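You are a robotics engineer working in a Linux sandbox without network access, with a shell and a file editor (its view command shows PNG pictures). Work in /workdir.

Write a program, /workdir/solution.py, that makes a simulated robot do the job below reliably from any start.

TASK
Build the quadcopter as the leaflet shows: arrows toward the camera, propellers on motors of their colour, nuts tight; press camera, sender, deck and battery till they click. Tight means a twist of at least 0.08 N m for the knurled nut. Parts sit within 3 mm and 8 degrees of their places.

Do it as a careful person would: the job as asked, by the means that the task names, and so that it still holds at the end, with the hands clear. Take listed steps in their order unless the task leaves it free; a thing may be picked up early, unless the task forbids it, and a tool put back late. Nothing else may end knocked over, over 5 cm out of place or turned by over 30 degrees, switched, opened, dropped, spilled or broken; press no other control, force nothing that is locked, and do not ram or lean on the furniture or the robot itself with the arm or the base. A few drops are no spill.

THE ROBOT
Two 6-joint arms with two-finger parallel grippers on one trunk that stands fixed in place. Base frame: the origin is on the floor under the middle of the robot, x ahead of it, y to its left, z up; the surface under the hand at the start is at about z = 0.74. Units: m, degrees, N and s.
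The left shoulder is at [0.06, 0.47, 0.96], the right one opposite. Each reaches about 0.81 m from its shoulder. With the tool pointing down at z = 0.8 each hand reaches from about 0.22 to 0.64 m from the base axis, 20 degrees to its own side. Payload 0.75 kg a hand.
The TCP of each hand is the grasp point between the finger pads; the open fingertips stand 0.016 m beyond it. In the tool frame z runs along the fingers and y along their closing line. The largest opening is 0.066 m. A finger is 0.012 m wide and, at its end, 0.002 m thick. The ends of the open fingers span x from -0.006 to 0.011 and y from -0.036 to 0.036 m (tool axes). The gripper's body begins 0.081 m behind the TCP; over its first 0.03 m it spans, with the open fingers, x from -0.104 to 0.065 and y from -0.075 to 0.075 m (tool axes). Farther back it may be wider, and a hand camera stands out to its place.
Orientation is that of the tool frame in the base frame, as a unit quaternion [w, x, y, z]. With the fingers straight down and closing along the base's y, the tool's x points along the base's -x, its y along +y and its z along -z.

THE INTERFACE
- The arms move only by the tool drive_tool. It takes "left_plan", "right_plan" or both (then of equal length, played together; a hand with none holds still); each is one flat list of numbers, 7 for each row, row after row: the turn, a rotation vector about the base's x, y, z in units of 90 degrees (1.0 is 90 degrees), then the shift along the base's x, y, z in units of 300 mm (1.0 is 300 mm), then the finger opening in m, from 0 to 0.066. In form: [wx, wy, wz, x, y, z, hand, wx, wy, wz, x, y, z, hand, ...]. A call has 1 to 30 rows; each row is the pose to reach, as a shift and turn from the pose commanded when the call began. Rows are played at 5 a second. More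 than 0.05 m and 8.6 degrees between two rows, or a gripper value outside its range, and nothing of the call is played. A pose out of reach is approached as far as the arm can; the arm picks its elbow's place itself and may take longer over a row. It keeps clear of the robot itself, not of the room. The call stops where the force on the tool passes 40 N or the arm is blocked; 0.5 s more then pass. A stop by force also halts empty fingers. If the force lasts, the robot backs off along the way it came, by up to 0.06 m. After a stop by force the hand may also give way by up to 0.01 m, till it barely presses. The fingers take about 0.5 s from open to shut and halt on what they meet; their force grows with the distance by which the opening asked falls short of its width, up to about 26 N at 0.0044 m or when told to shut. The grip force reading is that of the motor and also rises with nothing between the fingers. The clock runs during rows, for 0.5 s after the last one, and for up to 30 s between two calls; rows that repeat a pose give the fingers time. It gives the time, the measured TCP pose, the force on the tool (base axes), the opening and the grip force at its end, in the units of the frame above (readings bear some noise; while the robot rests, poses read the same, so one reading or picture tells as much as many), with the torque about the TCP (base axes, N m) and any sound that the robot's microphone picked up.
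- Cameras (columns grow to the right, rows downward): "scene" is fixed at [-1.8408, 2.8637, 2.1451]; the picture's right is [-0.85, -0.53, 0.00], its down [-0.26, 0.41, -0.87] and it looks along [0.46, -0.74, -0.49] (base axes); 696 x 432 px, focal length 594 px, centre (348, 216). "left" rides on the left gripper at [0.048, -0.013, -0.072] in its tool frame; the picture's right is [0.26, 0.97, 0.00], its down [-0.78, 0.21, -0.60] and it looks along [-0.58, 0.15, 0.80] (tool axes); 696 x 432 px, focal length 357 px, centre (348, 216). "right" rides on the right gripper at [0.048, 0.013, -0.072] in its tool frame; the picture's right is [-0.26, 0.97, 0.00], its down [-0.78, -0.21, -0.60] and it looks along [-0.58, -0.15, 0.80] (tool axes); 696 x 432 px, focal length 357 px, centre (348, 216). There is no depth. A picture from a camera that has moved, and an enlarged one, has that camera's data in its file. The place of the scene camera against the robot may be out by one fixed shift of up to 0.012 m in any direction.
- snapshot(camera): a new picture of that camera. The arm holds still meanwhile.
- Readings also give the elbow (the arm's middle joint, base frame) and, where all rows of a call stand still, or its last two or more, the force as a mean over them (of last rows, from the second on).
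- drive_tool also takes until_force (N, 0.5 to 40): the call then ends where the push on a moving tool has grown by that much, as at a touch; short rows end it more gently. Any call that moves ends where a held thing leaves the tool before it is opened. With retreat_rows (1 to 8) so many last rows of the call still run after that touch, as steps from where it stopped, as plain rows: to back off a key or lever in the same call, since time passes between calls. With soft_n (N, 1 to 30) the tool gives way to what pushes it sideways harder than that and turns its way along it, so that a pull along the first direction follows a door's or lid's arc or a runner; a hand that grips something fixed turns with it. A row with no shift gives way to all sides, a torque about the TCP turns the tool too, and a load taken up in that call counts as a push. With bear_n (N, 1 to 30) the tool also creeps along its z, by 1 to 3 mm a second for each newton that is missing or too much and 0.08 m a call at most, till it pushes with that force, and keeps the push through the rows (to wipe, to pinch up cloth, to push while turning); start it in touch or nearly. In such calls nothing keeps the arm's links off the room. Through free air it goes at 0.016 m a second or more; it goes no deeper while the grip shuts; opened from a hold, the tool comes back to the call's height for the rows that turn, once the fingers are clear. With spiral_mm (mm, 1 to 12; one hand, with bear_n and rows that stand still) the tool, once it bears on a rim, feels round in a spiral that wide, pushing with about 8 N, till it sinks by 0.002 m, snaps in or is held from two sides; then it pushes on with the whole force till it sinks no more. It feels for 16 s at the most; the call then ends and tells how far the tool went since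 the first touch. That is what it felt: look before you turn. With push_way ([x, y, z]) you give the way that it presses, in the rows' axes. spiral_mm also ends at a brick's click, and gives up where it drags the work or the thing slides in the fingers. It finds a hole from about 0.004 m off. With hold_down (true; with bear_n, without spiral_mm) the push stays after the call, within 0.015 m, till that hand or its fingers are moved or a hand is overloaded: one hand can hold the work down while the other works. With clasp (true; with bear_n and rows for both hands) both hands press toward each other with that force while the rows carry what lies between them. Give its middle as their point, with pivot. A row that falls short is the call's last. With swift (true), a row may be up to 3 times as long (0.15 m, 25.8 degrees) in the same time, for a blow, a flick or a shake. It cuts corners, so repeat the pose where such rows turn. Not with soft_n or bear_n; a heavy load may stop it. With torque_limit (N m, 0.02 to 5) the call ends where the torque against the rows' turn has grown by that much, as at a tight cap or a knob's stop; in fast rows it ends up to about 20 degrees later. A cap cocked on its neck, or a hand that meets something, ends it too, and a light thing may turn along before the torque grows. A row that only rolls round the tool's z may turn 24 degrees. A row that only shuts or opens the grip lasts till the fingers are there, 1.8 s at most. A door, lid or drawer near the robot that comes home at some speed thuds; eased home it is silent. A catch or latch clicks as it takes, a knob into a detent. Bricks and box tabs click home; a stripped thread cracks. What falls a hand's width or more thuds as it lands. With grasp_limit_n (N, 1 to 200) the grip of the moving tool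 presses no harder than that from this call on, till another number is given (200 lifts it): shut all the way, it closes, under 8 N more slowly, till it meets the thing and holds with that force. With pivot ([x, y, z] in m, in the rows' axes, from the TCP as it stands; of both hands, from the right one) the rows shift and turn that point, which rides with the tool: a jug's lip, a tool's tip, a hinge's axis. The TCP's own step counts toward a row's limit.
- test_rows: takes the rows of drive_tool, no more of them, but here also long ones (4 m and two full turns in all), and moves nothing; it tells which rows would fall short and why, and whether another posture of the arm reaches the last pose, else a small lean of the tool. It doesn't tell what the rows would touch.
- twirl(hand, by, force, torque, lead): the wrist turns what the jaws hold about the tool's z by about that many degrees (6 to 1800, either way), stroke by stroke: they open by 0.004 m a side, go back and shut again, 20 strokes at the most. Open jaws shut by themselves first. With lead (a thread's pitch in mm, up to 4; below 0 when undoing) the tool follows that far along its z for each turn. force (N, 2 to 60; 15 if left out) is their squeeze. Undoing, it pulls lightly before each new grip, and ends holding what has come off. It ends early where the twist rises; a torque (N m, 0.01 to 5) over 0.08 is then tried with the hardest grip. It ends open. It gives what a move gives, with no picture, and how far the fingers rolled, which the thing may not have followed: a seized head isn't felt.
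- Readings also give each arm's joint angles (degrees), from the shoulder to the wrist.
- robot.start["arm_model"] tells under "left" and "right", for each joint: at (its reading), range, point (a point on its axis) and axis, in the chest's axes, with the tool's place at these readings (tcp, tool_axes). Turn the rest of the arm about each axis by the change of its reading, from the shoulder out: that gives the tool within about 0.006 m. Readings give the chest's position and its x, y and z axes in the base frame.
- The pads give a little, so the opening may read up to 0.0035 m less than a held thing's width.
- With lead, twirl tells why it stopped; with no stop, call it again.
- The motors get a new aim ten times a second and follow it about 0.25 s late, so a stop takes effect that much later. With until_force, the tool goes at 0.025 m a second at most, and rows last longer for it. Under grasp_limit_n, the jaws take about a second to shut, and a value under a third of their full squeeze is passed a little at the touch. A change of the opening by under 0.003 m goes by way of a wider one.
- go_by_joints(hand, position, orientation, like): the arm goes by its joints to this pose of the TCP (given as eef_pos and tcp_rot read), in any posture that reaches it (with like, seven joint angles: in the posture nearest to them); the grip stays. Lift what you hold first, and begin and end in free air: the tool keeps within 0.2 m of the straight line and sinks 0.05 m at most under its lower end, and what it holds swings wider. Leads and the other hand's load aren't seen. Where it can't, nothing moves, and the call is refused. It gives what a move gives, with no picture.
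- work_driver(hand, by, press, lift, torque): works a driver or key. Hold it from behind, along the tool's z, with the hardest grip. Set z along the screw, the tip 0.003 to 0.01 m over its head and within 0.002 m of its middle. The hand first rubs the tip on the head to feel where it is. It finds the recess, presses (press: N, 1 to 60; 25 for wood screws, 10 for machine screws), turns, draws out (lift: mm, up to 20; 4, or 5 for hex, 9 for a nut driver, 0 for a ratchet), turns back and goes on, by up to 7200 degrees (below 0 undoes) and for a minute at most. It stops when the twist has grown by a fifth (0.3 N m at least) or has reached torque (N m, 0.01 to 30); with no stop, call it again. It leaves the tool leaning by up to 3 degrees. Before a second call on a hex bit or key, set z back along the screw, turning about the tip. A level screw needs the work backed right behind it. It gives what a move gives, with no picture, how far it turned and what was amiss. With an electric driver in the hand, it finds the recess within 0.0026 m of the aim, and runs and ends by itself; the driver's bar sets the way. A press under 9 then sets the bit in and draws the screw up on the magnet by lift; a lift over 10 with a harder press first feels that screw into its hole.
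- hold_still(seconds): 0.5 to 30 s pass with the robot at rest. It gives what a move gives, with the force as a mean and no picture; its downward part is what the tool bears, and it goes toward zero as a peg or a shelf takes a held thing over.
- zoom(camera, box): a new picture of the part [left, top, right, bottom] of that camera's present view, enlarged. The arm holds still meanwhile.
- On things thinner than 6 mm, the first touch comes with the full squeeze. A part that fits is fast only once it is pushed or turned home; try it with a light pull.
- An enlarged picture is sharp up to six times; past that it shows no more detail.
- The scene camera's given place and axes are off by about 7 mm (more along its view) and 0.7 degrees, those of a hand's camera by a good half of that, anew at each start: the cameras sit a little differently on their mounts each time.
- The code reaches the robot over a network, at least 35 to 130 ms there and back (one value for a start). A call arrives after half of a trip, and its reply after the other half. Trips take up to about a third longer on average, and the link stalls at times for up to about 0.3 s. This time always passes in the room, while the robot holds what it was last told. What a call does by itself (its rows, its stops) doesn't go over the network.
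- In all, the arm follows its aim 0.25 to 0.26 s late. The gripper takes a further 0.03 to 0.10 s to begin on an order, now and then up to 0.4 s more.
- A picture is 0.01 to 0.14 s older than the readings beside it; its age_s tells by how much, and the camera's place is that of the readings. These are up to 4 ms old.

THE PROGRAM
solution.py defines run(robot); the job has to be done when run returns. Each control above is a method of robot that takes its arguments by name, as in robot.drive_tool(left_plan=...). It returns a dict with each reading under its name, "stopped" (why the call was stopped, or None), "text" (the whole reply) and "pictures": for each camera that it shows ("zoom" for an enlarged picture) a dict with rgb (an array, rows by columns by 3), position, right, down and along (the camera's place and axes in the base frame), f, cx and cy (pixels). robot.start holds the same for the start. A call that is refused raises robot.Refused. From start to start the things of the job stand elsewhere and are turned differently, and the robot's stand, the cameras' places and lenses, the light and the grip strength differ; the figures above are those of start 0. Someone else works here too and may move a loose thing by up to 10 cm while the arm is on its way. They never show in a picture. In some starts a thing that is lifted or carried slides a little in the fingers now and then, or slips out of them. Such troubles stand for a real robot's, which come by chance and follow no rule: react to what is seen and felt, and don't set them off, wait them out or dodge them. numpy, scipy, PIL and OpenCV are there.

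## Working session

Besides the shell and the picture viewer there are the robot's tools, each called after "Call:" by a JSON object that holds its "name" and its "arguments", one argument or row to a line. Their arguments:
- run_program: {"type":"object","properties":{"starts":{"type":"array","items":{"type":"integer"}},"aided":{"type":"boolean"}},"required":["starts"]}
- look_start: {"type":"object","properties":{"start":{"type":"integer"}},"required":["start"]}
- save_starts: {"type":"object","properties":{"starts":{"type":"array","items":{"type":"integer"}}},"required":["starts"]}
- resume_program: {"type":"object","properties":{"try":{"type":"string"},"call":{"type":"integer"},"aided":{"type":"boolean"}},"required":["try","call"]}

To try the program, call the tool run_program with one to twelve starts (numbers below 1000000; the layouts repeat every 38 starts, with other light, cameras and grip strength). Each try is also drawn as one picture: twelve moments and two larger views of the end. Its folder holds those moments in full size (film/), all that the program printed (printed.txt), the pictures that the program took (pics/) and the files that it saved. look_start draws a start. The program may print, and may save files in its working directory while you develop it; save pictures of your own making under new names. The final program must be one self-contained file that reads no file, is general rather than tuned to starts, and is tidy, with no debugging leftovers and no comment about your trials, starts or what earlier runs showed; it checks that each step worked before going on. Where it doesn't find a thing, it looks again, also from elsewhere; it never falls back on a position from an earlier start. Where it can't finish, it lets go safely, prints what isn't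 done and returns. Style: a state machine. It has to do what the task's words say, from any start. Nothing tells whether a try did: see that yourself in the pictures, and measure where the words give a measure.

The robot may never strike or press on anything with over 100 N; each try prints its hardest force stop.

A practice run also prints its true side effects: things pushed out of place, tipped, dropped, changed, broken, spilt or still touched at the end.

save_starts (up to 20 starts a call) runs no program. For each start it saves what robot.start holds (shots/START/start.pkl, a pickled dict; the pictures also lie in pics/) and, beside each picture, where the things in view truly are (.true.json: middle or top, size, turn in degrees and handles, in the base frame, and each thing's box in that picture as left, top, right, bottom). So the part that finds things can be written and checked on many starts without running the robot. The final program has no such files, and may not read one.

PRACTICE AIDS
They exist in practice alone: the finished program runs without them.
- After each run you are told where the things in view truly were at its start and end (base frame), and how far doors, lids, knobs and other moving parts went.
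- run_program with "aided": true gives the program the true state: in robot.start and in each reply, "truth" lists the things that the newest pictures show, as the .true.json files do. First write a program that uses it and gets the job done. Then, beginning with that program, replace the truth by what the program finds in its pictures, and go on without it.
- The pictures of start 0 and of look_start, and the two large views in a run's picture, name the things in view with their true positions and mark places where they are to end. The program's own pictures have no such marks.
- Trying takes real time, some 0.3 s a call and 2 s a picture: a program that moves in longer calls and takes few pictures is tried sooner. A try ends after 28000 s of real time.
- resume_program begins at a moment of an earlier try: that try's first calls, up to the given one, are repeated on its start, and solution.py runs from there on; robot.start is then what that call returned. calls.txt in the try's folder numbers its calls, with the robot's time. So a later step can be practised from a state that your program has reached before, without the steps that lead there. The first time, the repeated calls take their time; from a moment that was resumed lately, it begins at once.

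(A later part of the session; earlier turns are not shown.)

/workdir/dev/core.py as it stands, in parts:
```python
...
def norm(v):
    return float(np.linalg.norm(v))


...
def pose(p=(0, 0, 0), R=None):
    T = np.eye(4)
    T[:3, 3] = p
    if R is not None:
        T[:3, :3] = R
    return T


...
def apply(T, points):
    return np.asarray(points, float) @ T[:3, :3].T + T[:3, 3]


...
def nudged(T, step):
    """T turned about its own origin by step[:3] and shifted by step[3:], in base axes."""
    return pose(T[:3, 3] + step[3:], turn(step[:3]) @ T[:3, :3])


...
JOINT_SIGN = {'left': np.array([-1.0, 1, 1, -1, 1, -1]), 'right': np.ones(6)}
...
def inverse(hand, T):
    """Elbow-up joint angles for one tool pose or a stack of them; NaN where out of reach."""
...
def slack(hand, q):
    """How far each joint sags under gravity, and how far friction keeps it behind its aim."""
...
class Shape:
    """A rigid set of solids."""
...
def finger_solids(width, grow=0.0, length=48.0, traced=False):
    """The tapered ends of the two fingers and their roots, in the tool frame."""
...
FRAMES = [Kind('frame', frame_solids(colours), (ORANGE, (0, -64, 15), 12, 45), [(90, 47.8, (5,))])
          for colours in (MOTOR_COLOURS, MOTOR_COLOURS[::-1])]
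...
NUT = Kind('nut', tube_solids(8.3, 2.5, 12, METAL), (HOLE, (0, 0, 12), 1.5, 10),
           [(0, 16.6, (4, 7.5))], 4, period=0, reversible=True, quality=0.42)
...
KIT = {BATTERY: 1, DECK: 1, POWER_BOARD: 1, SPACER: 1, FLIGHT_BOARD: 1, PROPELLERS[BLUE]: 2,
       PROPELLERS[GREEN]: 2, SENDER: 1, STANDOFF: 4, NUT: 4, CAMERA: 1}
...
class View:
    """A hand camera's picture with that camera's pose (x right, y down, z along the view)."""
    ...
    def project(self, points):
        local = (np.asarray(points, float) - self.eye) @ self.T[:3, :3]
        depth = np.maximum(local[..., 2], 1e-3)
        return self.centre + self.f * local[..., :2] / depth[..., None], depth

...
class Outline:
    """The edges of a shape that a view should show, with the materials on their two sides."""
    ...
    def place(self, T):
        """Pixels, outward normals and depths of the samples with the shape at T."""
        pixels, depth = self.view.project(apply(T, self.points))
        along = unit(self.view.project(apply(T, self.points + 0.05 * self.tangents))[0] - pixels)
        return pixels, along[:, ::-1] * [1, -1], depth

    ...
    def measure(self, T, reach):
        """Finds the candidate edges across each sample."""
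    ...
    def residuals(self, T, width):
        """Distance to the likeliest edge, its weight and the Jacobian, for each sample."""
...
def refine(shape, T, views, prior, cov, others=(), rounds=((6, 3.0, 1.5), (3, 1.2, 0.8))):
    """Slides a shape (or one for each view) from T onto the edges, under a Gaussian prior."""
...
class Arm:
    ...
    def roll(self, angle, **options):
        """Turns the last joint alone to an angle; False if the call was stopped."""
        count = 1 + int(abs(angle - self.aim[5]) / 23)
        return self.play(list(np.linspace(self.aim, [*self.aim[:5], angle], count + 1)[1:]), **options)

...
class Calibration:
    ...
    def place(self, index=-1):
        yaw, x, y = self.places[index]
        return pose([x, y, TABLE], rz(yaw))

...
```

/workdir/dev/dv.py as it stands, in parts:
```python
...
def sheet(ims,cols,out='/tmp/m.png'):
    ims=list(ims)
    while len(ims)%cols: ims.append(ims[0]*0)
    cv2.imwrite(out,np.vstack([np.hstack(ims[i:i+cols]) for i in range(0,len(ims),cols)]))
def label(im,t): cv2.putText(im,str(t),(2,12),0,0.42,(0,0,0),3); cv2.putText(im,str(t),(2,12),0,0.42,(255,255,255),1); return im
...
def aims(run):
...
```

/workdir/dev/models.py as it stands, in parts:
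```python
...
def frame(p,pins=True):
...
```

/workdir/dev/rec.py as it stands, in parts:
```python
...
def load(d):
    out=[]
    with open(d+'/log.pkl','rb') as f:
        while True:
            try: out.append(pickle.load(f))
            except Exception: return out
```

```bash
cd /workdir; cat dev/dv.py dev/rec.py | head -150
```

```text
import os
os.environ['OPENBLAS_NUM_THREADS']='1'
import sys,time,pickle,json,glob
sys.path.insert(0,'/workdir/dev')
from core import *
from rec import load
np.set_printoptions(precision=2,suppress=True,linewidth=170)
def campose(p):
    R=np.c_[p['right'],p['down'],p['along']]; u,_,v=np.linalg.svd(R)
    return pose(np.array(p['position'])*1e3,u@v)
def pic(e):
    p=dict(list(e['r']['pictures'].values())[0]); p['rgb']=cv2.imread(p['file'])[...,::-1].copy(); return p
def shots(run,tags=None):
    """(entry, hand, last readings) for every picture"""
    last=None
    for e in load(run):
        if 'left_eef_pos' in e['r']: last=e['r']
        if e['name'] in('snapshot','zoom') and (tags is None or e['tag'] in tags): yield e,e['kw']['camera'],last
def truepose(t): return pose([t['centre'][0]*1e3,t['centre'][1]*1e3,t['foot_top_z'][0]*1e3],rz(t['yaw']))
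def draw(view,items,k=2,crop=None,others=()):
    im=cv2.resize(view.rgb[...,::-1],None,fx=k,fy=k,interpolation=cv2.INTER_CUBIC); allp=[]
    for shape,T in items:
        o=Outline(shape,T,view,others,most=3000)
        if len(o.points)<2: continue
        o.measure(T,3); m,w,_=o.residuals(T,0.8); P=(o.place(T)[0]+0.5)*k-0.5; allp.append(P)
        for p,ww in zip(P,w/o.weight): cv2.circle(im,(int(p[0]*16),int(p[1]*16)),12,(255,255,0) if ww>0.3 else (255,0,255),-1,cv2.LINE_AA,4)
    if crop:
        P=np.concatenate(allp) if allp else np.array([[0,0],[696*k,432*k]]); c=(P.min(0)+P.max(0))/2; s=max(P.max(0)-P.min(0))*1.25+20
        A=np.array([[crop/s,0,crop/2-c[0]*crop/s],[0,crop/s,crop/2-c[1]*crop/s]]); im=cv2.warpAffine(im,A,(crop,crop),flags=cv2.INTER_AREA)
    return im
def sheet(ims,cols,out='/tmp/m.png'):
    ims=list(ims)
    while len(ims)%cols: ims.append(ims[0]*0)
    cv2.imwrite(out,np.vstack([np.hstack(ims[i:i+cols]) for i in range(0,len(ims),cols)]))
def label(im,t): cv2.putText(im,str(t),(2,12),0,0.42,(0,0,0),3); cv2.putText(im,str(t),(2,12),0,0.42,(255,255,255),1); return im
def ortho(view,T,z,half,k,grid=10,c=(0,0)):
    g=(np.arange(int(2*half*k))+0.5)/k-half; X,Y=np.meshgrid(g+c[0],-g+c[1])
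    px,_=view.project(apply(T,np.stack([X,Y,X*0+z],-1)))
    im=np.clip(cv2.remap(view.rgb,px.astype(np.float32),None,cv2.INTER_CUBIC),0,255).astype(np.uint8)[...,::-1].copy()
    o=im.copy()
    for v in range(-200,201,grid):
        a=int((v-c[0]+half)*k); b=int((half-v+c[1])*k)
        cv2.line(o,(a,0),(a,9999),(255,255,0)); cv2.line(o,(0,b),(9999,b),(255,255,0))
    im=cv2.addWeighted(im,0.7,o,0.3,0)
    for v in range(-200,201,grid):
        a=int((v-c[0]+half)*k); b=int((half-v+c[1])*k)
        cv2.putText(im,str(v),(a+1,10),0,0.35,(255,255,255)); cv2.putText(im,str(v),(0,b-1),0,0.35,(255,255,255))
    return im
def plot(series,w=1400,h=190,title=''):
    im=np.full((h,w,3),255,np.uint8); cols=[(200,0,0),(0,0,220),(0,150,0),(200,0,200),(0,140,200)]
    series=[(np.arange(len(s)),np.array(s,float)) if not isinstance(s,tuple) else s for s in series]
    X=np.concatenate([s[0] for s in series]); Y=np.concatenate([s[1] for s in series]); x0,x1,y0,y1=np.nanmin(X),np.nanmax(X),np.nanmin(Y),np.nanmax(Y)+1e-9
    f=lambda x,y:(int(40+(x-x0)/(x1-x0+1e-9)*(w-50)),int(h-12-(y-y0)/(y1-y0)*(h-24)))
    for a,b,ax in((y0,y1,1),(x0,x1,0)):
        st=10**np.floor(np.log10((b-a)/2+1e-12)); st*=5 if (b-a)/st>16 else 2 if (b-a)/st>8 else 1
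        for v in np.arange(np.ceil(a/st)*st,b,st):
            p,q=(f(x0,v),f(x1,v)) if ax else (f(v,y0),f(v,y1)); cv2.line(im,p,q,(220,220,220)); cv2.putText(im,f'{v:.4g}',(0,p[1]+4) if ax else (p[0],h-2),0,.35,(0,0,0))
    for s,c in zip(series,cols):
        P=[f(x,y) for x,y in zip(*s[:2]) if np.isfinite(y)]
        if len(s)<3: cv2.polylines(im,[np.array(P)],False,c,1,cv2.LINE_AA)
        for p in P: cv2.circle(im,p,2,c,-1)
    cv2.putText(im,title,(45,12),0,.45,(0,0,0)); return im
def aims(run):
    cur={}
    for e in load(run):
        kw=e['kw']
        if e['name']=='go_by_joints': h=kw['hand']; cur[h]=pose(np.array(kw['position'])*1e3,Rotation.from_quat(np.roll(kw['orientation'],-1)).as_matrix())
        elif e['name']=='drive_tool':
            h='left' if 'left_plan' in kw else 'right'; r=np.array(kw[h+'_plan'][-7:]); cur[h]=nudged(cur[h],np.r_[r[:3]*90,r[3:6]*300])
        else: continue
        yield e,h,inverse(h,cur[h]),np.array(e['r'][h+'_joint angles'])[[0,1,3,4,5,6]]*JOINT_SIGN[h]
class FakeRobot:
    def __init__(s,run):
        s.start=dict(load(run)[0]['r'])
        for p in s.start['pictures'].values(): p['rgb']=cv2.imread(p['file'])[...,::-1].copy()
import pickle, time, cv2, numpy as np, os
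class Rec:
    """wraps robot; logs calls to log.pkl (appended) and pictures to img/"""
    def __init__(s,robot):
        s._r=robot; s.start=robot.start; s.Refused=robot.Refused; s._n=0; s._f=open('log.pkl','wb'); s._t=time.time(); s.tag=''
        os.makedirs('img',exist_ok=True); s._log('start',{},robot.start)
    def _log(s,name,kw,r):
        d={k:v for k,v in r.items() if k!='pictures'}
        d['pictures']={}
        for k,p in r.get('pictures',{}).items():
            fn=f'img/{s._n:04d}_{k}.jpg'; cv2.imwrite(fn,p['rgb'][...,::-1],[cv2.IMWRITE_JPEG_QUALITY,97,cv2.IMWRITE_JPEG_SAMPLING_FACTOR,cv2.IMWRITE_JPEG_SAMPLING_FACTOR_444])
            d['pictures'][k]={a:b for a,b in p.items() if a!='rgb'}; d['pictures'][k]['file']=os.path.abspath(fn)
        pickle.dump(dict(n=s._n,name=name,kw=kw,r=d,wall=time.time()-s._t,tag=s.tag),s._f); s._f.flush(); s._n+=1
    def __getattr__(s,name):
        f=getattr(s._r,name)
        def g(**kw):
            r=f(**kw); s._log(name,kw,r); return r
        return g
def load(d):
    out=[]
    with open(d+'/log.pkl','rb') as f:
        while True:
            try: out.append(pickle.load(f))
            except Exception: return out
```

```bash
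cd /workdir; cat > dev/rp.py <<'E'
"""replay helpers. CLI: rp.py run cols size n[:name]... -> /tmp/m.png (name: crop round that fit; '-' no overlay)"""
from dv import *
KINDS={k.name:k for k in [*KIT,FRAMES[0]]}
class Run:
    def __init__(s,d):
        s.d=d if d[0]=='/' else '/workdir/runs/'+d; s.V={}; s.fits=[]; s.mis=[]
        with open(s.d+'/fits.pkl','rb') as f:
            while True:
                try: e=pickle.load(f)
                except Exception: break
                if 'view' in e: s.V[e['view']]=e
                elif 'fit' in e: s.fits.append(e)
                else: s.mis.append(e)
        s._log=None; s.kinds=dict(KINDS)
        f=[f for f in s.fits if f['fit']=='frame' and f['q']>0.3]
        if f: f=f[0]; s.kinds['frame']=max(FRAMES,key=lambda k:refine(k.shape,f['T'],[s.view(f['views'][0])],f['T'],f['cov'],rounds=((3,1,1),)).quality)
    @property
    def log(s):
        s._log=s._log or load(s.d); return s._log
    def view(s,n):
        e=s.V[n]; rgb=cv2.imread(glob.glob(f'{s.d}/img/{n:04d}_*.jpg')[0])[...,::-1].copy()
        v=View(dict(rgb=rgb,f=e['f'],cx=348,cy=216),e['gain'],e['mount'],e['tool'],Shape(finger_solids(e['width'],0.8))); v.n=n; v.hand=e['hand']; v.q=e['q']; v.width=e['width']; return v
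    def others(s,f): return [(s.kinds[a].shape,T) for a,T in f['others']]
    def at(s,n,name=None): return [f for f in s.fits if f['views'][0]==n and (not name or name in f['fit'])]
    def state(s,n): return pickle.load(open(max(f for f in glob.glob(s.d+'/state*.pkl') if int(f[-8:-4])<=n),'rb'))
    def show(s,n,name=None,size=400,overlay=True):
        v=s.view(n); fs=list({f['fit']:f for f in s.at(n,name)}.values()); k=3 if name else 2
        im=cv2.resize(v.rgb[...,::-1],None,fx=k,fy=k,interpolation=cv2.INTER_CUBIC); allp=[]
        for f in fs:
            sh=s.kinds[f['fit']].shape; o=Outline(sh,f['T'],v,s.others(f),most=2000); allp.append(v.project(apply(f['T'],sh.corners))[0]*k)
            if len(o.points)<2 or not overlay: continue
            o.measure(f['T'],3); m,w,_=o.residuals(f['T'],0.8); P=(o.place(f['T'])[0]+0.5)*k-0.5
            for p,ww in zip(P,w/o.weight): cv2.circle(im,(int(p[0]*16),int(p[1]*16)),12 if name else 22,(255,255,0) if ww>0.3 else (255,0,255),-1,cv2.LINE_AA,4)
        if name:
            P=np.concatenate(allp); c=(P.min(0)+P.max(0))/2; z=max(P.max(0)-P.min(0))*1.3+60
            im=cv2.warpAffine(im,np.array([[size/z,0,size/2-c[0]*size/z],[0,size/z,size/2-c[1]*size/z]]),(size,size),flags=cv2.INTER_AREA)
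        else: im=cv2.resize(im,(size,size*432//696),interpolation=cv2.INTER_AREA)
        return label(im,f"{n} {s.V[n]['tag']} "+' '.join(f"{f['fit'][:5]} {f['q']:.2f}/{f['support']:.0f}" for f in fs))
if __name__=='__main__':
    r=Run(sys.argv[1]); ims=[]
    for a in sys.argv[4:]:
        n,_,name=a.strip('-').partition(':'); ims.append(r.show(int(n),name,int(sys.argv[3]),a[-1]!='-'))
    sheet(ims,int(sys.argv[2]))
E
cd dev; python rp.py 020_start0 2 700 412 414 416 419; awk '/^#412/,/^#421/' ../runs/020_start0/out.txt
```

```text
#412 align 798s
     412 deck q0.66 s375 [-0.   0.1  0.   0.   0.   0. ]
     412 frame q0.43 s10 [-0.1 -0.   0.  -0.4 -0.1  0.3]
   MISFIT deck [  0.3  -0.4   0.2  -1.5  -0.  -26.5] F [-0.5 -0.1  0.6] 
#414 insert 801s
     414 deck q0.66 s369 [-0.  0.  0. -0. -0.  0.]
     414 frame q0.49 s15 [-0.1 -0.   0.   0.5 -0.2  0.2]
   MISFIT deck [-0.1 -0.3  0.1 -0.6 -1.1 -8. ] F [-0.4  1.2  1.4] 
     416 deck q0.66 s368 [ 0.  0.  0.  0. -0. -0.]
     416 frame q0.00 s0 [0. 0. 0. 0. 0. 0.]
     416 frame q0.20 s9 [ 0.   0.1 -3.4  7.4 -1.2  0.6]
   MISFIT deck [ 0.2 -0.4 -3.4  7.3 -1.1 -6.4] F [-0.5 -0.1  2. ] 
INSERT: the deck does not go in
#417 recover 804s
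#418 choose 806s
MOVE deck left cost 0.1 tilt 0 0 gaps 0.0 13.0 from [358.2  39.4 806.4] to [364.2  38.7 779.6] seat
#418 carry 806s
#419 align 808s
     419 deck q0.64 s366 [ 0.1 -0.  -0.  -0.  -0.   0. ]
     419 frame q0.01 s0 [-0.  -0.  -5.4 -3.3  4.4 -0. ]
     419 frame q0.01 s3 [ -0.   -0.  -12.3 -24.6 -17.8   0.5]
ALIGN: the frame is not where it was
#420 recover 809s
#421 choose 811s
```

View /tmp/m.png

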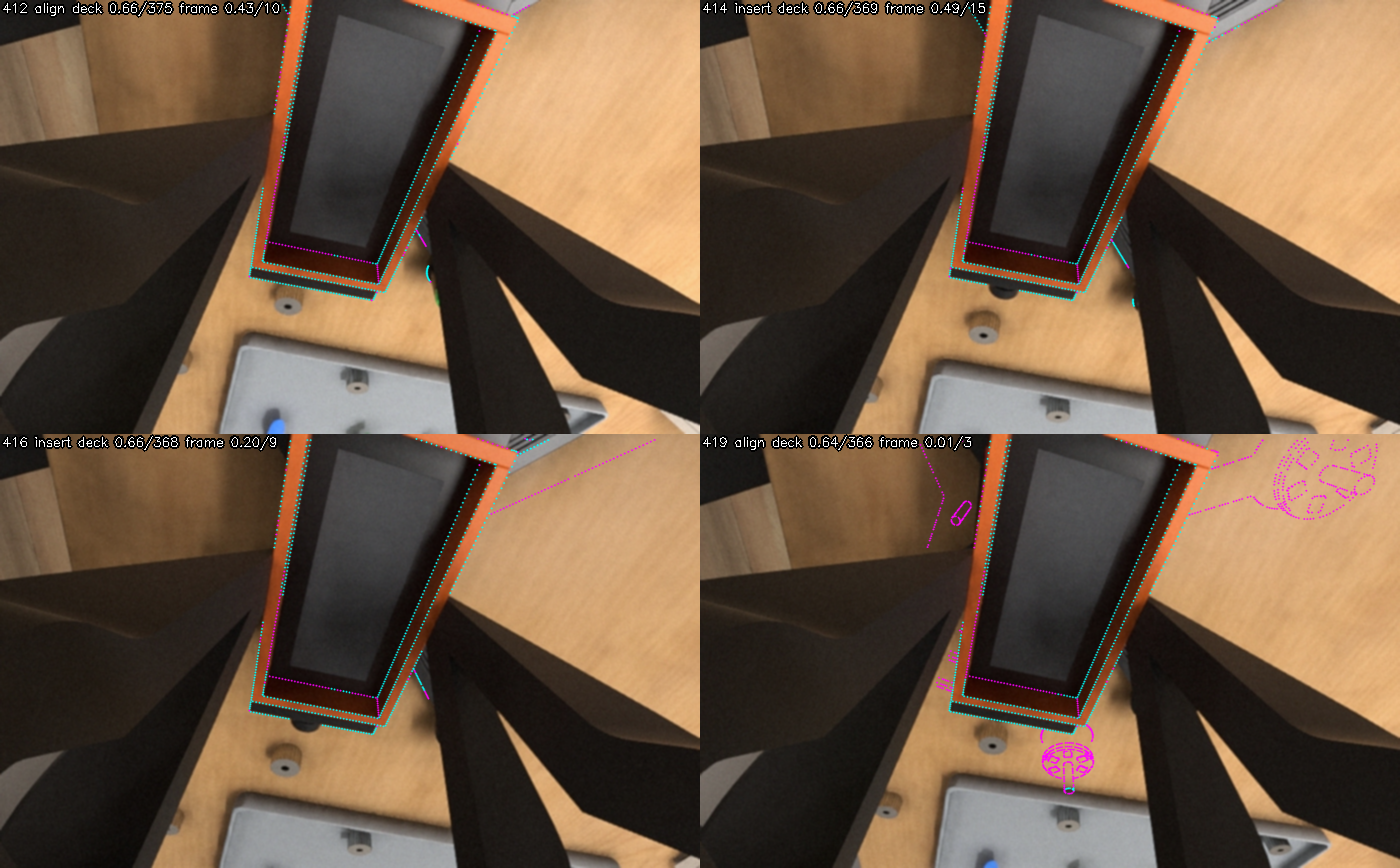

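```bash
cd /workdir/dev; awk '/^#298/,/^#308/' ../runs/020_start1/out.txt; awk '/^#395/,/^#426/' ../runs/020_start1/out.txt | grep -v frame | cut -c1-80 | head -16;  awk '/^#646/,/^#649/' ../runs/020_start1/out.txt; awk '/^#908/,/^#911/' ../runs/020_start1/out.txt;  python rp.py 020_start1 4 380 302:stand 305:stand 408:stand 420:stand 647:nut 678:nut 909:nut 936:nut 2>&1 | tail -1
```

```text
#298 choose 631s
MOVE standoff left cost 0.2 tilt 5 5 gaps 13.0 13.0 from [429.6  61.  744. ] to [387.3 -29.3 751.5] seat
#298 approach 632s
     299 standoff q0.30 s21 [ 0.1  0.1  7.3 -1.4  0.8 -5.5]
#300 grasp 638s
     301 standoff q0.45 s73 [ 0.4 -0.2 -3.1  2.6 -2.   0.5]
     305 standoff q0.70 s147 [ 0.4  0.  19.5 -2.7  2.4  5.6]
GRASP: the fingers did not get round the standoff
#306 recover 647s
#308 choose 650s
#395 choose 867s
MOVE standoff left cost 2.4 tilt 20 20 gaps 13.0 13.0 from [412.9 379.9 740.2] t
#395 approach 868s
     396 standoff q0.41 s56 [-0.2  0.8 -0.6  2.4  2.7 -4.6]
#397 grasp 872s
     398 standoff q0.41 s109 [-0.2  0.8 -2.8 -3.6 -2.4  5.5]
     401 standoff q0.41 s110 [-0.4  0.5 -5.7 -1.3 -0.9  1.3]
     404 standoff q0.39 s36 [-1.1  2.9  0.  -0.5 -0.2 -0.8]
#405 carry 883s
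#406 align 889s
     406 standoff q0.53 s49 [-0.7 -0.3 -0.   0.3 -0.5 -0.1]
   MISFIT standoff [  0.8   0.2   0.6   4.2   0.6 -51.1] F [-5.   8.3 -0.3] 
#408 insert 893s
     408 standoff q0.54 s50 [-0.2 -0.2  0.   0.3 -0.4 -0.2]
   MISFIT standoff [  0.6   0.1   0.2  -0.1   0.4 -38.4] F [-5.1  8.9  0.9] 
     410 standoff q0.56 s51 [-0.3 -0.1 -0.   0.3 -0.4 -0.2]
#646 inspect 1314s
     647 nut q0.35 s34 [-0.1  0.   0.  -3.6 -4.3 -0.7]
     647 nut q0.33 s32 [-0.2  0.3 23.6 -2.1 -2.9 -3.3]
INSPECT: the nut is not where it was
#648 recover 1316s
#649 choose 1318s
#908 inspect 1986s
     909 nut q0.51 s50 [  0.2  -0.2 -10.4  -0.2  -0.7  -5.1]
     909 frame q0.70 s374 [-0.5 -0.4  0.1 -0.1 -0.1 -0.5]
INSPECT: the nut does not sit in its place
#910 recover 1990s
#911 choose 1991s
KeyError: 302
```

```bash
cd /workdir/dev; python rp.py 020_start1 4 350 299:stand 301:stand 305:stand 396:stand 401:stand 404:stand 408:stand 418:stand 647:nut 678:nut 909:nut 936:nut 2>&1 | tail -1
```

```text
(no output)
```

View /tmp/m.png

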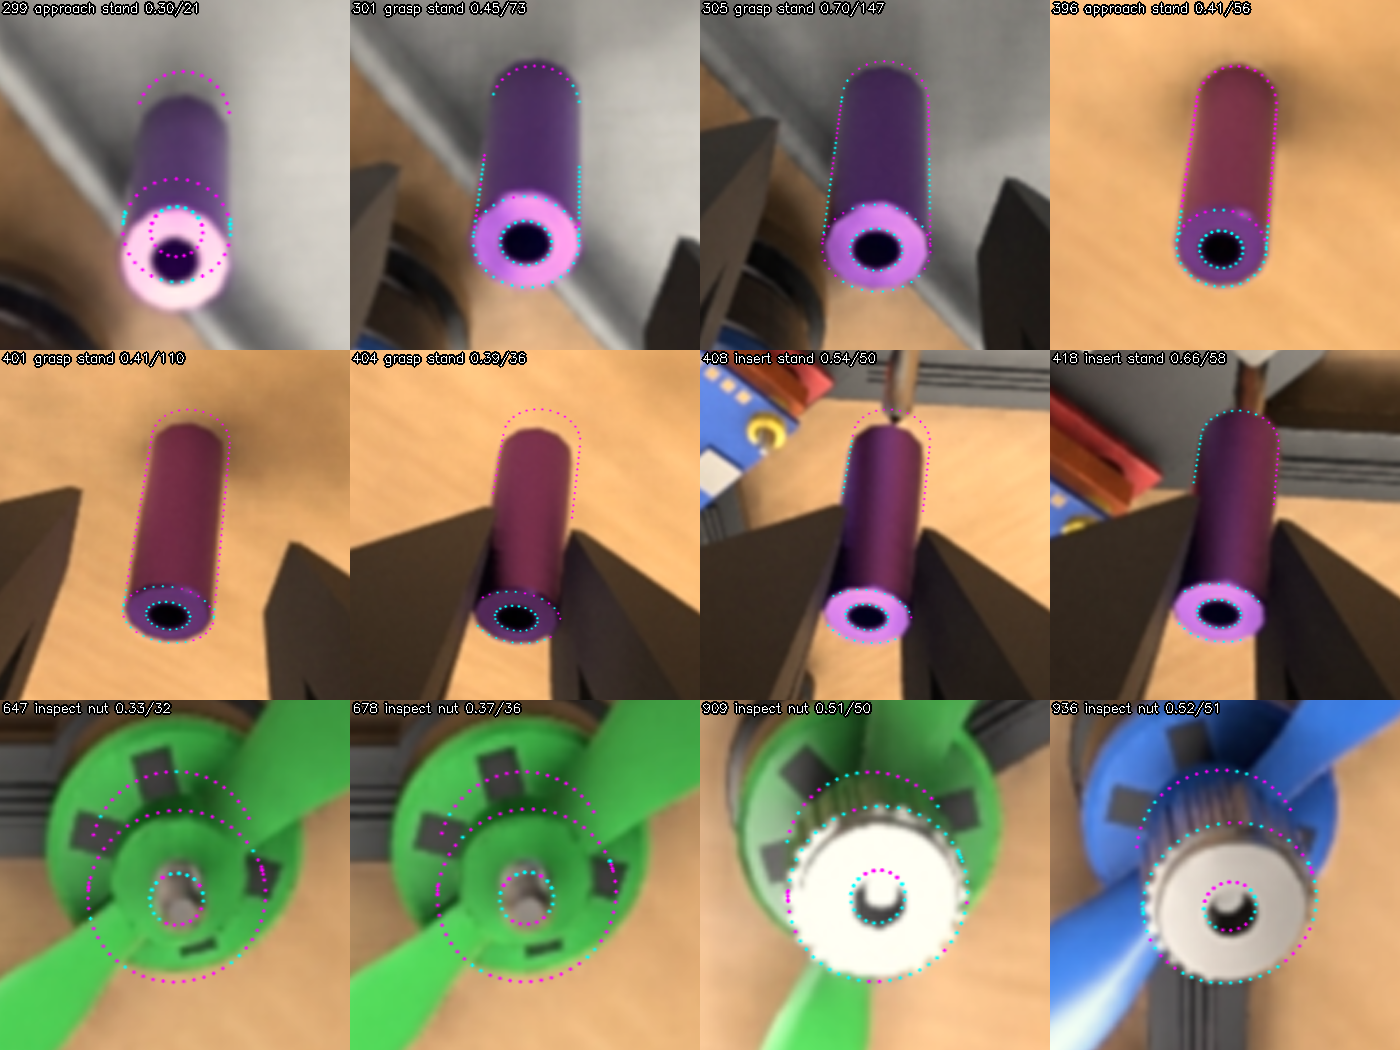

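```bash
cd /workdir/dev; cat > t_nut.py <<'E'
from rp import *
r=Run(sys.argv[1])
for a in sys.argv[2:]:
  a,b=map(int,a.split('-')); print()
  for e in r.log[a:b]:
    R=e['r']; 
    if 'right_eef_pos' in R: last=R
    h='left' if 'left_plan' in e['kw'] or e['kw'].get('camera')=='left' else 'right'
    p=np.array(last[h+'_eef_pos'])*1e3
    nuts=[(np.array(t['centre'])*1e3,t['foot_top_z'],t['yaw']) for t in R.get('truth',[]) if 'nut' in t['name'] and norm(np.array(t['centre'])*1e3-p)<90]
    print(e['n'],e['tag'],e['name'][:4],p if e['name']!='snapshot' else '',R.get(h+'_width',''),R.get(h+'_contact_force',''),R.get('heard') or '',R.get('stopped') or '',*nuts)
E
python t_nut.py 020_start1 638-650 902-910 | cut -c1-170; python rp.py 020_start1 4 350 642:nut 673:nut 750:nut 781:nut 904:nut 931:nut 786:nut 869:nut
```

```text
Traceback (most recent call last):
  File "/workdir/dev/t_nut.py", line 9, in <module>
    p=np.array(last[h+'_eef_pos'])*1e3
               ^^^^
NameError: name 'last' is not defined. Did you mean: 'list'?
Traceback (most recent call last):
  File "/workdir/dev/rp.py", line 42, in <module>
    n,_,name=a.strip('-').partition(':'); ims.append(r.show(int(n),name,int(sys.argv[3]),a[-1]!='-'))
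                                                     ~~~~~~^^^^^^^^^^^^^^^^^^^^^^^^^^^^^^^^^^^^^^^^^
  File "/workdir/dev/rp.py", line 27, in show
    v=s.view(n); fs=list({f['fit']:f for f in s.at(n,name)}.values()); k=3 if name else 2
  File "/workdir/dev/rp.py", line 21, in view
    e=s.V[n]; rgb=cv2.imread(glob.glob(f'{s.d}/img/{n:04d}_*.jpg')[0])[...,::-1].copy()
      ~~~^^^
KeyError: 781
```

View /tmp/m.png

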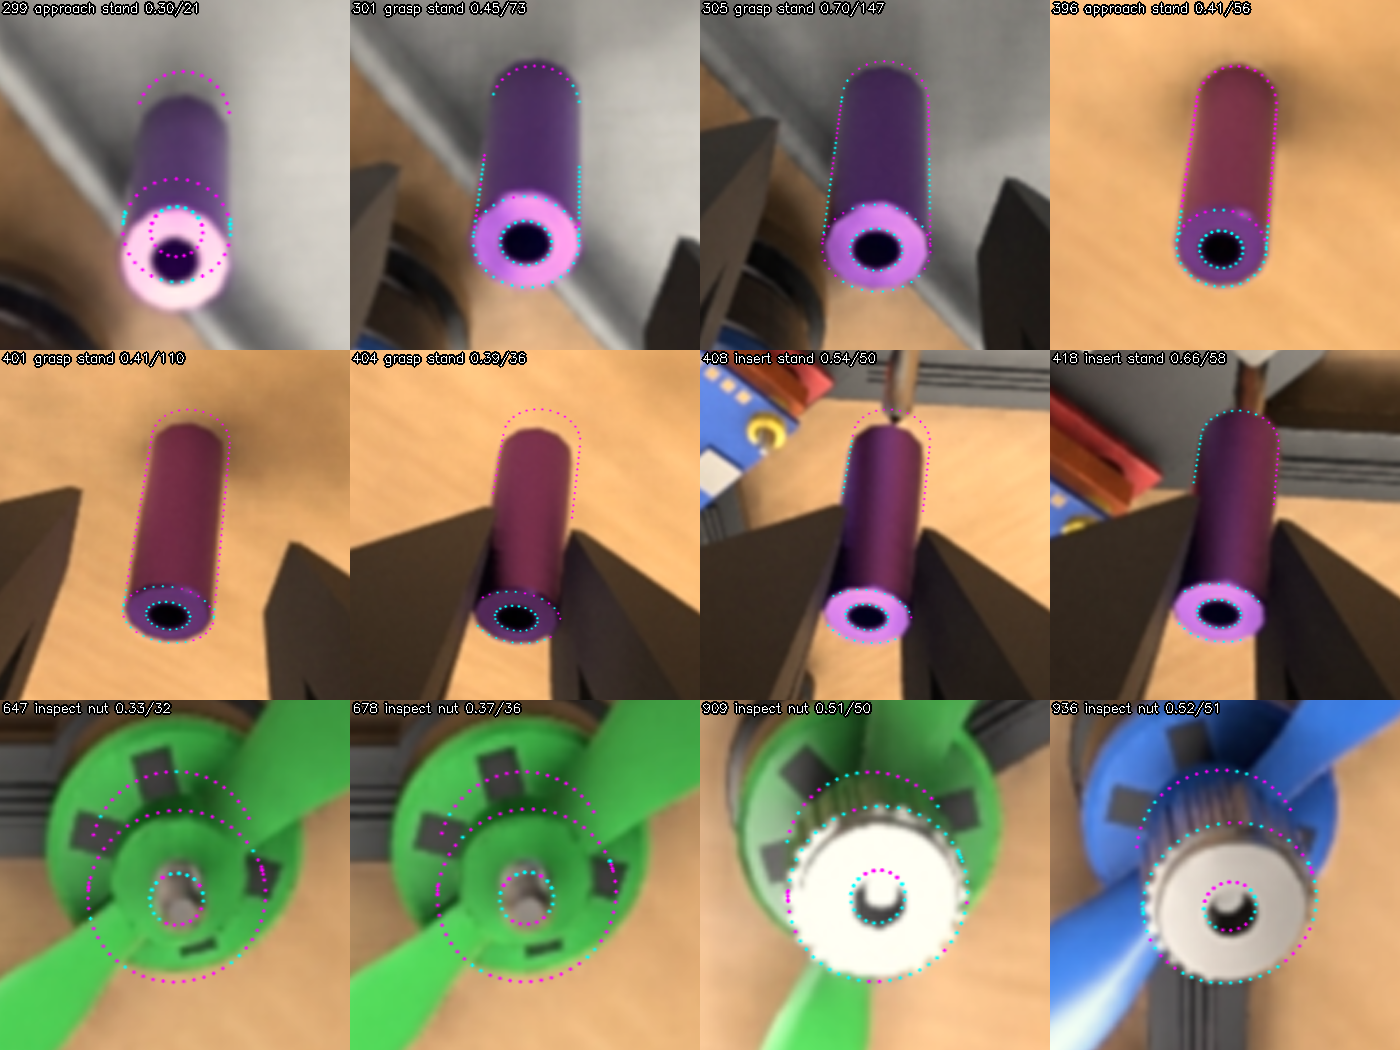

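```bash
cd /workdir/dev; sed -i 's/  a,b=map(int,a.split(.-.)); print()/&; last=[e["r"] for e in r.log[:a] if "right_eef_pos" in e["r"]][-1]/' t_nut.py; sed -i 's/ims.append(r.show(int(n),name/ims.append(r.show(max(k for k in r.V if k<=int(n) and (not name or r.at(k,name))),name/' rp.py;  python t_nut.py 020_start1 632-650 778-788 900-910 | cut -c1-170; python rp.py 020_start1 4 350 642:nut 673:nut 750:nut 781:nut 904:nut 931:nut 787:nut 869:nut
```

```text
632 insert snap     
633 insert driv [286.3 -55.6 809.2] 0.0156 [0.5, 0.0, 1.3]  
634 insert snap     
635 insert driv [286.5 -55.9 809.2] 0.0156 [0.1, 1.0, 1.1]  
636 insert snap     
637 insert driv [286.4 -56.1 808.9] 0.0156 [0.6, 0.2, 1.5]  
638 insert snap     
639 insert driv [286.  -56.5 807.1] 0.0156 [-1.0, -1.5, 1.1]  
640 insert snap     
641 insert driv [285.9 -56.8 805.1] 0.0156 [-0.8, -1.6, 2.2]  
642 insert snap     
643 release driv [285.9 -56.8 805. ] 0.0156 [-0.6, -1.3, 3.4]  
644 release driv [285.8 -56.8 804.6] 0.0248 [-1.1, -1.4, 1.1]  
645 release driv [285.2 -56.4 839.4] 0.0248 [0.1, 0.6, -3.2]  
646 inspect driv [286.  -55.4 841.3] 0.066 [0.4, -0.1, -3.6]  
647 inspect snap     
648 recover driv [286.1 -55.1 841.7] 0.066 [0.0, 0.1, -2.4]  
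649 search driv [312.2 -54.9 897.6] 0.066 [3.9, 5.0, -1.5]  

778 insert snap     
779 insert driv [286.5 -56.4 803.4] 0.0156 [0.0, 0.6, 2.8]  
780 insert snap     
781 insert driv [286.4 -56.4 801.8] 0.0156 [-0.1, 0.8, 1.2]  
782 insert snap     
783 release driv [286.3 -56.5 801.6] 0.0156 [-0.1, 0.7, 1.7]  
784 release driv [286.2 -56.7 801.2] 0.0248 [-1.3, -1.8, 1.6]  
785 release driv [285.8 -57.  837.2] 0.0248 [0.1, 1.0, -3.1]  
786 inspect driv [285.6 -57.3 837.6] 0.0656 [0.5, 0.4, -2.2]  
787 inspect snap     

900 insert snap      (array([ 444., -224.,  796.]), [0.788, 0.803], 64.0)
901 insert driv [ 447.3 -223.3  804.5] 0.0156 [0.4, 0.8, 0.4]   (array([ 443., -225.,  795.]), [0.787, 0.802], 64.0)
902 insert snap      (array([ 443., -225.,  794.]), [0.787, 0.802], 64.0)
903 insert driv [ 446.7 -223.8  802.7] 0.0156 [0.7, -0.4, 1.7]   (array([ 442., -225.,  793.]), [0.785, 0.8], 64.0)
904 insert snap      (array([ 442., -225.,  793.]), [0.785, 0.8], 64.0)
905 release driv [ 446.7 -224.   802.5] 0.0156 [-0.4, -0.9, 2.5]   (array([ 442., -226.,  792.]), [0.785, 0.8], 64.0)
906 release driv [ 446.7 -224.   802. ] 0.0245 [-2.1, -1.7, 0.4]   (array([ 444., -226.,  784.]), [0.778, 0.79], 64.0)
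907 release driv [ 447.6 -223.6  838.2] 0.0245 [-0.9, 0.0, -2.7]   (array([ 444., -226.,  784.]), [0.778, 0.79], 64.0)
908 inspect driv [ 448.2 -223.6  838.6] 0.066 [0.4, 1.3, -3.4]   (array([ 444., -226.,  784.]), [0.778, 0.79], 64.0)
909 inspect snap      (array([ 444., -226.,  784.]), [0.778, 0.79], 64.0)
```

```bash
cd /workdir/dev; python t_nut.py 020_start1 885-896 928-937 960-976 1003-1012| grep -v 'snap' | cut -c1-170; python - <<'E'
from rp import *
r=Run('020_start1')
print([t for t in r.log[904]['r']['truth'] if 'nut' in t['name']][:1])
for n in (617,651,653,655,682,684,759,761,763,878,880): print(n,[(t['centre'],t['foot_top_z'][1]) for e in r.log[n:n+2] if e['name']=='snapshot' for t in e['r']['truth'] if 'nut' in t['name']])
E
```

```text
886 grasp driv [ 438.7 -105.2  773.2] 0.0309 [-2.5, -2.6, 2.2]  
888 grasp driv [ 439.8 -104.   754.8] 0.0306 [-0.2, -0.7, 3.9]   (array([437., -99., 746.]), [0.74, 0.752], -23.0)
889 grasp driv [ 440.  -103.9  754.7] 0.0303 [2.1, 3.1, 1.6]   (array([437., -99., 746.]), [0.74, 0.752], -23.0)
890 grasp driv [ 440.2 -103.7  754.8] 0.0309 [3.2, 3.2, 0.0]   (array([437., -99., 746.]), [0.74, 0.752], -23.0)
892 grasp driv [ 441.1 -103.   755. ] 0.0156 [3.9, 4.5, -0.3]   (array([438., -98., 746.]), [0.74, 0.753], -25.0)
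893 grasp driv [ 441.2 -104.   775.5] 0.0156 [1.8, 0.2, -3.8]   (array([439., -99., 767.]), [0.761, 0.773], -25.0)
895 carry driv [ 449.3 -223.8  819.2] 0.0156 [0.1, 0.6, 1.2]   (array([ 445., -226.,  809.]), [0.801, 0.817], 64.0)

928 insert driv [ 278.3 -221.3  805.6] 0.015 [-0.7, -0.5, 1.8]   (array([ 277., -223.,  794.]), [0.787, 0.801], 78.0)
930 insert driv [ 278.2 -221.4  804.2] 0.015 [-0.4, -1.6, 2.2]   (array([ 277., -223.,  792.]), [0.786, 0.799], 78.0)
932 release driv [ 279.1 -221.3  804.2] 0.015 [-0.1, -1.0, 0.3]   (array([ 278., -223.,  792.]), [0.786, 0.799], 78.0)
933 release driv [ 278.3 -222.3  803.9] 0.0248 [-1.4, -1.2, 1.4]   (array([ 278., -222.,  784.]), [0.778, 0.79], 79.0)
934 release driv [ 278.5 -222.2  839.7] 0.0248 [-0.2, 0.2, -3.2]   (array([ 278., -222.,  784.]), [0.778, 0.79], 79.0)
935 inspect driv [ 279.  -222.6  840.7] 0.066 [-0.3, 0.1, -3.8]   (array([ 278., -222.,  784.]), [0.778, 0.79], 79.0)

961 insert driv [ 277.6 -222.   811.5] 0.015 [0.1, -0.3, 1.6]  
963 insert driv [ 277.6 -222.1  811.1] 0.015 [-0.3, 0.2, 2.1]  
965 insert driv [ 277.8 -222.2  810.3] 0.015 [-0.2, -1.0, 1.7]  
967 insert driv [ 277.4 -222.3  809.3] 0.015 [-0.9, 0.2, 0.6]  
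969 insert driv [ 277.7 -222.4  807.9] 0.015 [-1.3, -0.9, 1.8]  
971 release driv [ 277.9 -222.1  807.8] 0.015 [0.5, 0.5, 1.4]  
972 release driv [ 277.9 -222.3  807.6] 0.0248 [-0.3, -1.5, 1.0]  
973 release driv [ 277.5 -222.2  843.2] 0.0248 [-0.1, -0.7, -3.7]  
974 inspect driv [ 278.8 -222.7  844.1] 0.0656 [-0.6, -1.1, -2.9]  

1004 insert driv [ 280.7 -218.6  811.7] 0.0156 [-0.1, 0.2, 1.7]   (array([ 277., -224.,  795.]), [0.789, 0.802], 137.0) (array([ 261., -244.,  746.]), [0.74, 0.752], -145
1006 insert driv [ 280.6 -219.1  810.2] 0.0156 [-0.1, -0.6, 1.5]   (array([ 277., -224.,  794.]), [0.787, 0.8], 137.0) (array([ 261., -244.,  746.]), [0.74, 0.752], -145.
1008 release driv [ 280.9 -218.9  810. ] 0.0156 [0.1, 0.2, 1.1]   (array([ 277., -224.,  794.]), [0.787, 0.8], 137.0) (array([ 261., -244.,  746.]), [0.74, 0.752], -145.0
1009 release driv [ 281.3 -219.4  810. ] 0.0245 [0.5, 0.0, 1.4]   (array([ 280., -245.,  748.]), [0.737, 0.759], -143.0) (array([ 261., -244.,  746.]), [0.74, 0.752], -14
1010 release driv [ 281.9 -219.8  845.9] 0.0245 [-0.1, 0.2, -2.6]  
1011 inspect driv [ 282.1 -219.4  846.6] 0.066 [0.5, 1.1, -3.3]  
[{'name': 'knurled nut', 'centre': [0.501, -0.272, 0.746], 'size': [0.017, 0.017, 0.012], 'yaw': 170.0, 'tilt': 0, 'foot_top_z': [0.74, 0.752]}]
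617 [([0.501, -0.272, 0.746], 0.752)]
651 []
653 []
655 []
682 []
684 []
759 [([0.501, -0.272, 0.746], 0.752)]
761 [([0.501, -0.272, 0.746], 0.752), ([0.428, -0.085, 0.757], 0.763), ([0.261, -0.11, 0.746], 0.752)]
763 [([0.501, -0.272, 0.746], 0.752), ([0.428, -0.085, 0.757], 0.763)]
878 [([0.501, -0.272, 0.746], 0.752)]
880 [([0.501, -0.272, 0.746], 0.752), ([0.437, -0.099, 0.746], 0.752), ([0.283, -0.058, 0.784], 0.79)]
```

View /tmp/m.png

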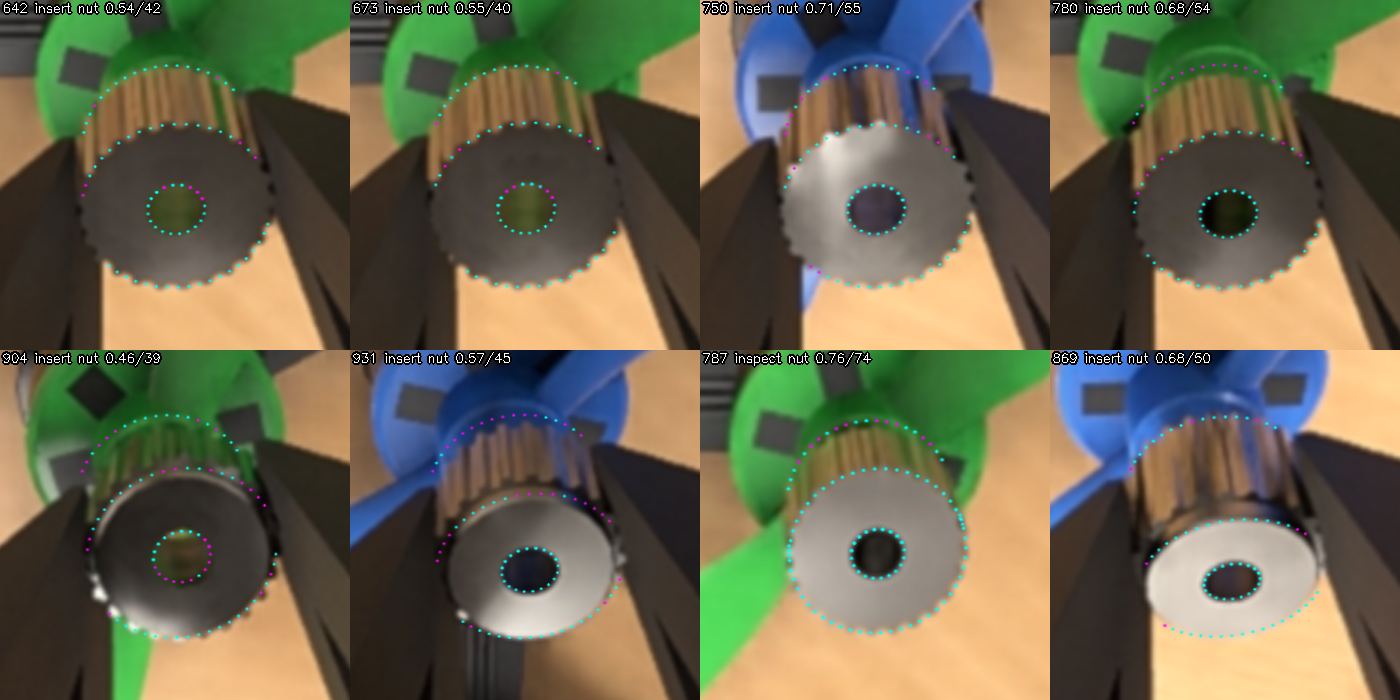

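```bash
cd /workdir/dev
python - <<'E'
from rp import *
for d in ('020_start0','020_start1'):
    r=Run(d); o=[]
    for f in r.fits:
        if f['tag']=='grasp' and len(f['views'])==2: o.append(f"{f['fit'][:6]}@{f['T'][0,3]:.0f},{f['T'][1,3]:.0f}:{f['T'][2,3]-740:.1f}")
    print(*o)
    Z=[(f['T'][2,3]-740) for f in r.fits if f['tag']=='insert' and f['fit']=='frame' and f['support']>60]; print('frame z',np.percentile(Z,[5,25,50,75,95]))
    k={}
    for m in r.mis: k.setdefault(m['kind'],[]).append([(f['support'],f['q'],f['T'][2,3]-740) for f in r.at(m['n'],'frame')][-1])
    for a,b in k.items(): print('  ',a,np.min(b,0),np.median(b,0),np.max(b,0))
r=Run('020_start0'); last=None
for e,h,aim,q in aims(r.d) if 0 else []: pass
cur={}
for e in r.log:
    kw=e['kw']
    if e['name']=='go_by_joints': h=kw['hand']; cur[h]=pose(np.array(kw['position'])*1e3,Rotation.from_quat(np.roll(kw['orientation'],-1)).as_matrix())
    elif e['name']=='drive_tool':
        h='left' if 'left_plan' in kw else 'right'
        if h not in cur: continue
        x=np.array(kw[h+'_plan'][-7:]); cur[h]=nudged(cur[h],np.r_[x[:3]*90,x[3:6]*300])
        q=np.array(e['r'][h+'_joint angles'])[[0,1,3,4,5,6]]*JOINT_SIGN[h]; a=inverse(h,cur[h])
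        if 266<e['n']<279 or 294<e['n']<305: print(e['n'],e['tag'],len(kw[h+'_plan'])//7,'dq',q-last,'aim+sag-q',a+slack(h,q)[0]-q)
        last=q
E
```

```text
frame@445,56:-0.6 frame@445,56:0.0 power @360,266:11.1 power @360,266:11.0 spacer@430,266:10.1 spacer@430,266:10.1 flight@500,266:10.7 flight@500,266:10.4 camera@410,447:0.8 camera@409,447:3.8 sender@453,479:-2.7 sender@454,479:-3.4 stando@613,347:-5.9 stando@612,347:-4.5 stando@500,499:-4.9 stando@500,499:-5.3 stando@301,60:-1.9 stando@299,61:1.9 stando@277,261:-1.6 stando@277,261:-3.0 stando@302,59:-6.5 stando@299,61:1.8 stando@301,60:-1.9 stando@300,61:0.2 deck@509,411:9.9 deck@509,411:9.8
frame z [-0.06  0.21  0.43  0.53  0.75]
   power board [140.93   0.55   0.29] [148.78   0.57   0.37] [211.02   0.59   0.6 ]
   spacer [138.37   0.51   0.18] [150.36   0.56   0.45] [189.31   0.58   0.86]
   flight board [154.46   0.55   0.42] [171.97   0.61   0.44] [207.18   0.62   0.53]
   camera [278.92   0.62   0.4 ] [289.01   0.63   0.65] [320.66   0.64   0.76]
   sender [245.23   0.51  -0.16] [264.14   0.52  -0.02] [276.05   0.55   0.19]
   standoff [63.2   0.46  0.14] [165.84   0.58   0.47] [306.42   0.67   1.01]
   deck [ 4.04  0.2  -0.7 ] [9.83 0.29 0.02] [14.81  0.59  0.62]
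frame@381,-122:-0.6 frame@381,-122:-0.6 power @363,112:11.1 power @363,113:11.2 spacer@433,113:11.1 spacer@433,113:11.2 flight@504,113:11.3 flight@503,113:11.7 flight@291,-85:-0.8 flight@291,-85:-0.7 camera@294,20:-2.4 camera@294,20:-2.7 sender@417,325:-0.6 sender@417,325:0.1 stando@319,108:3.7 stando@320,108:1.8 stando@431,60:-0.9 stando@428,62:4.6 stando@430,60:-0.5 stando@426,64:8.0 stando@428,62:4.3 stando@428,62:5.8 frame@386,-77:-0.4 frame@386,-77:-0.3 stando@283,205:-3.6 stando@283,205:-2.9 stando@412,380:1.1 stando@410,379:2.4 deck@568,-17:-0.8 deck@568,-17:-0.6 blue p@373,-453:12.7 blue p@373,-453:12.7 green @503,-439:12.8 green @503,-439:12.4 green @437,-446:12.0 green @437,-446:12.5 blue p@566,-433:12.6 blue p@566,-433:12.7 nut@271,-330:-0.4 nut@271,-330:-0.4 nut@483,-341:5.2 nut@483,-341:4.1 nut@552,-170:0.7 nut@553,-170:-1.6 nut@265,-112:-1.7 nut@264,-112:0.2 nut@429,-89:11.5 nut@430,-87:8.9 nut@440,-102:-4.2 nut@440,-101:-0.8 nut@446,-229:36.3 nut@445,-230:38.8 nut@280,-224:36.5 nut@279,-224:37.1 nut@502,-276:0.7 nut@503,-275:-0.8 nut@263,-246:-0.1 nut@263,-246:-0.8
frame z [-0.59 -0.34 -0.06  0.28  0.65]
   power board [77.36  0.43  0.06] [133.69   0.53   0.15] [183.47   0.58   0.34]
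   spacer [79.06  0.42 -0.04] [130.57   0.51   0.14] [180.97   0.57   0.38]
   flight board [152.17   0.54  -0.63] [180.84   0.63  -0.38] [224.92   0.64  -0.27]
   camera [354.09   0.61  -0.43] [406.56   0.64  -0.35] [514.55   0.65  -0.16]
   sender [197.78   0.56  -0.17] [216.98   0.57   0.12] [265.23   0.6    0.37]
   standoff [180.11   0.5   -0.22] [229.14   0.6    0.37] [339.2    0.7    0.67]
   deck [67.71  0.69 -0.83] [75.11  0.75 -0.25] [86.69  0.78 -0.03]
   blue propeller [132.13   0.55  -0.73] [149.01   0.58  -0.44] [561.77   0.72  -0.1 ]
   green propeller [134.59   0.54  -0.47] [154.36   0.58  -0.19] [175.95   0.63   0.61]
   nut [72.62  0.41 -0.88] [169.48   0.49   0.03] [372.72   0.71   1.64]
267 carry 13 dq [-47.4  -6.3   5.1  -0.5   0.5  -1. ] aim+sag-q [ 0.44 -1.15  0.69 -0.04 -0.23 -0.12]
269 align 2 dq [ 0.3 -0.1  1.2  0.4 -2.1  0. ] aim+sag-q [ 0.2   0.06  1.29  0.24 -0.76  0.02]
271 insert 1 dq [ 0.   0.8 -0.1  0.   0.8  0.1] aim+sag-q [ 0.15  0.34  0.63 -0.13 -0.21 -0.09]
273 insert 1 dq [ 0.   0.4 -0.1  0.  -0.4  0. ] aim+sag-q [ 0.13  0.86  0.7   0.03 -0.81 -0.02]
275 insert 4 dq [ 0.   1.4  0.5  0.  -2.3  0. ] aim+sag-q [ 0.15  0.98  1.19  0.03 -0.4  -0.  ]
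277 insert 3 dq [ 0.   1.4  0.3  0.  -1.7  0. ] aim+sag-q [ 0.14  0.72  1.03  0.03 -0.43 -0.01]
295 carry 12 dq [-54.7   3.6 -16.4   0.4  10.8  -0.7] aim+sag-q [ 0.07  0.78 -0.4   0.15  0.14 -0.33]
297 align 2 dq [ 0.1  1.2  0.1  0.2 -1.3 -0.2] aim+sag-q [-0.18  0.78  0.63  0.15 -0.37 -0.36]
299 insert 1 dq [ 0.   0.5  0.1 -0.3  0.4  0.2] aim+sag-q [ 0.05  0.54  0.2  -0.42 -0.17  0.13]
301 insert 1 dq [ 0.   0.2 -0.1 -0.1 -0.7  0.2] aim+sag-q [ 0.03  0.88  0.42 -0.13 -0.4  -0.17]
303 insert 4 dq [ 0.   1.9  0.5 -0.1 -2.3  0.1] aim+sag-q [ 0.06  0.71  0.73  0.14 -0.41 -0.16]
```

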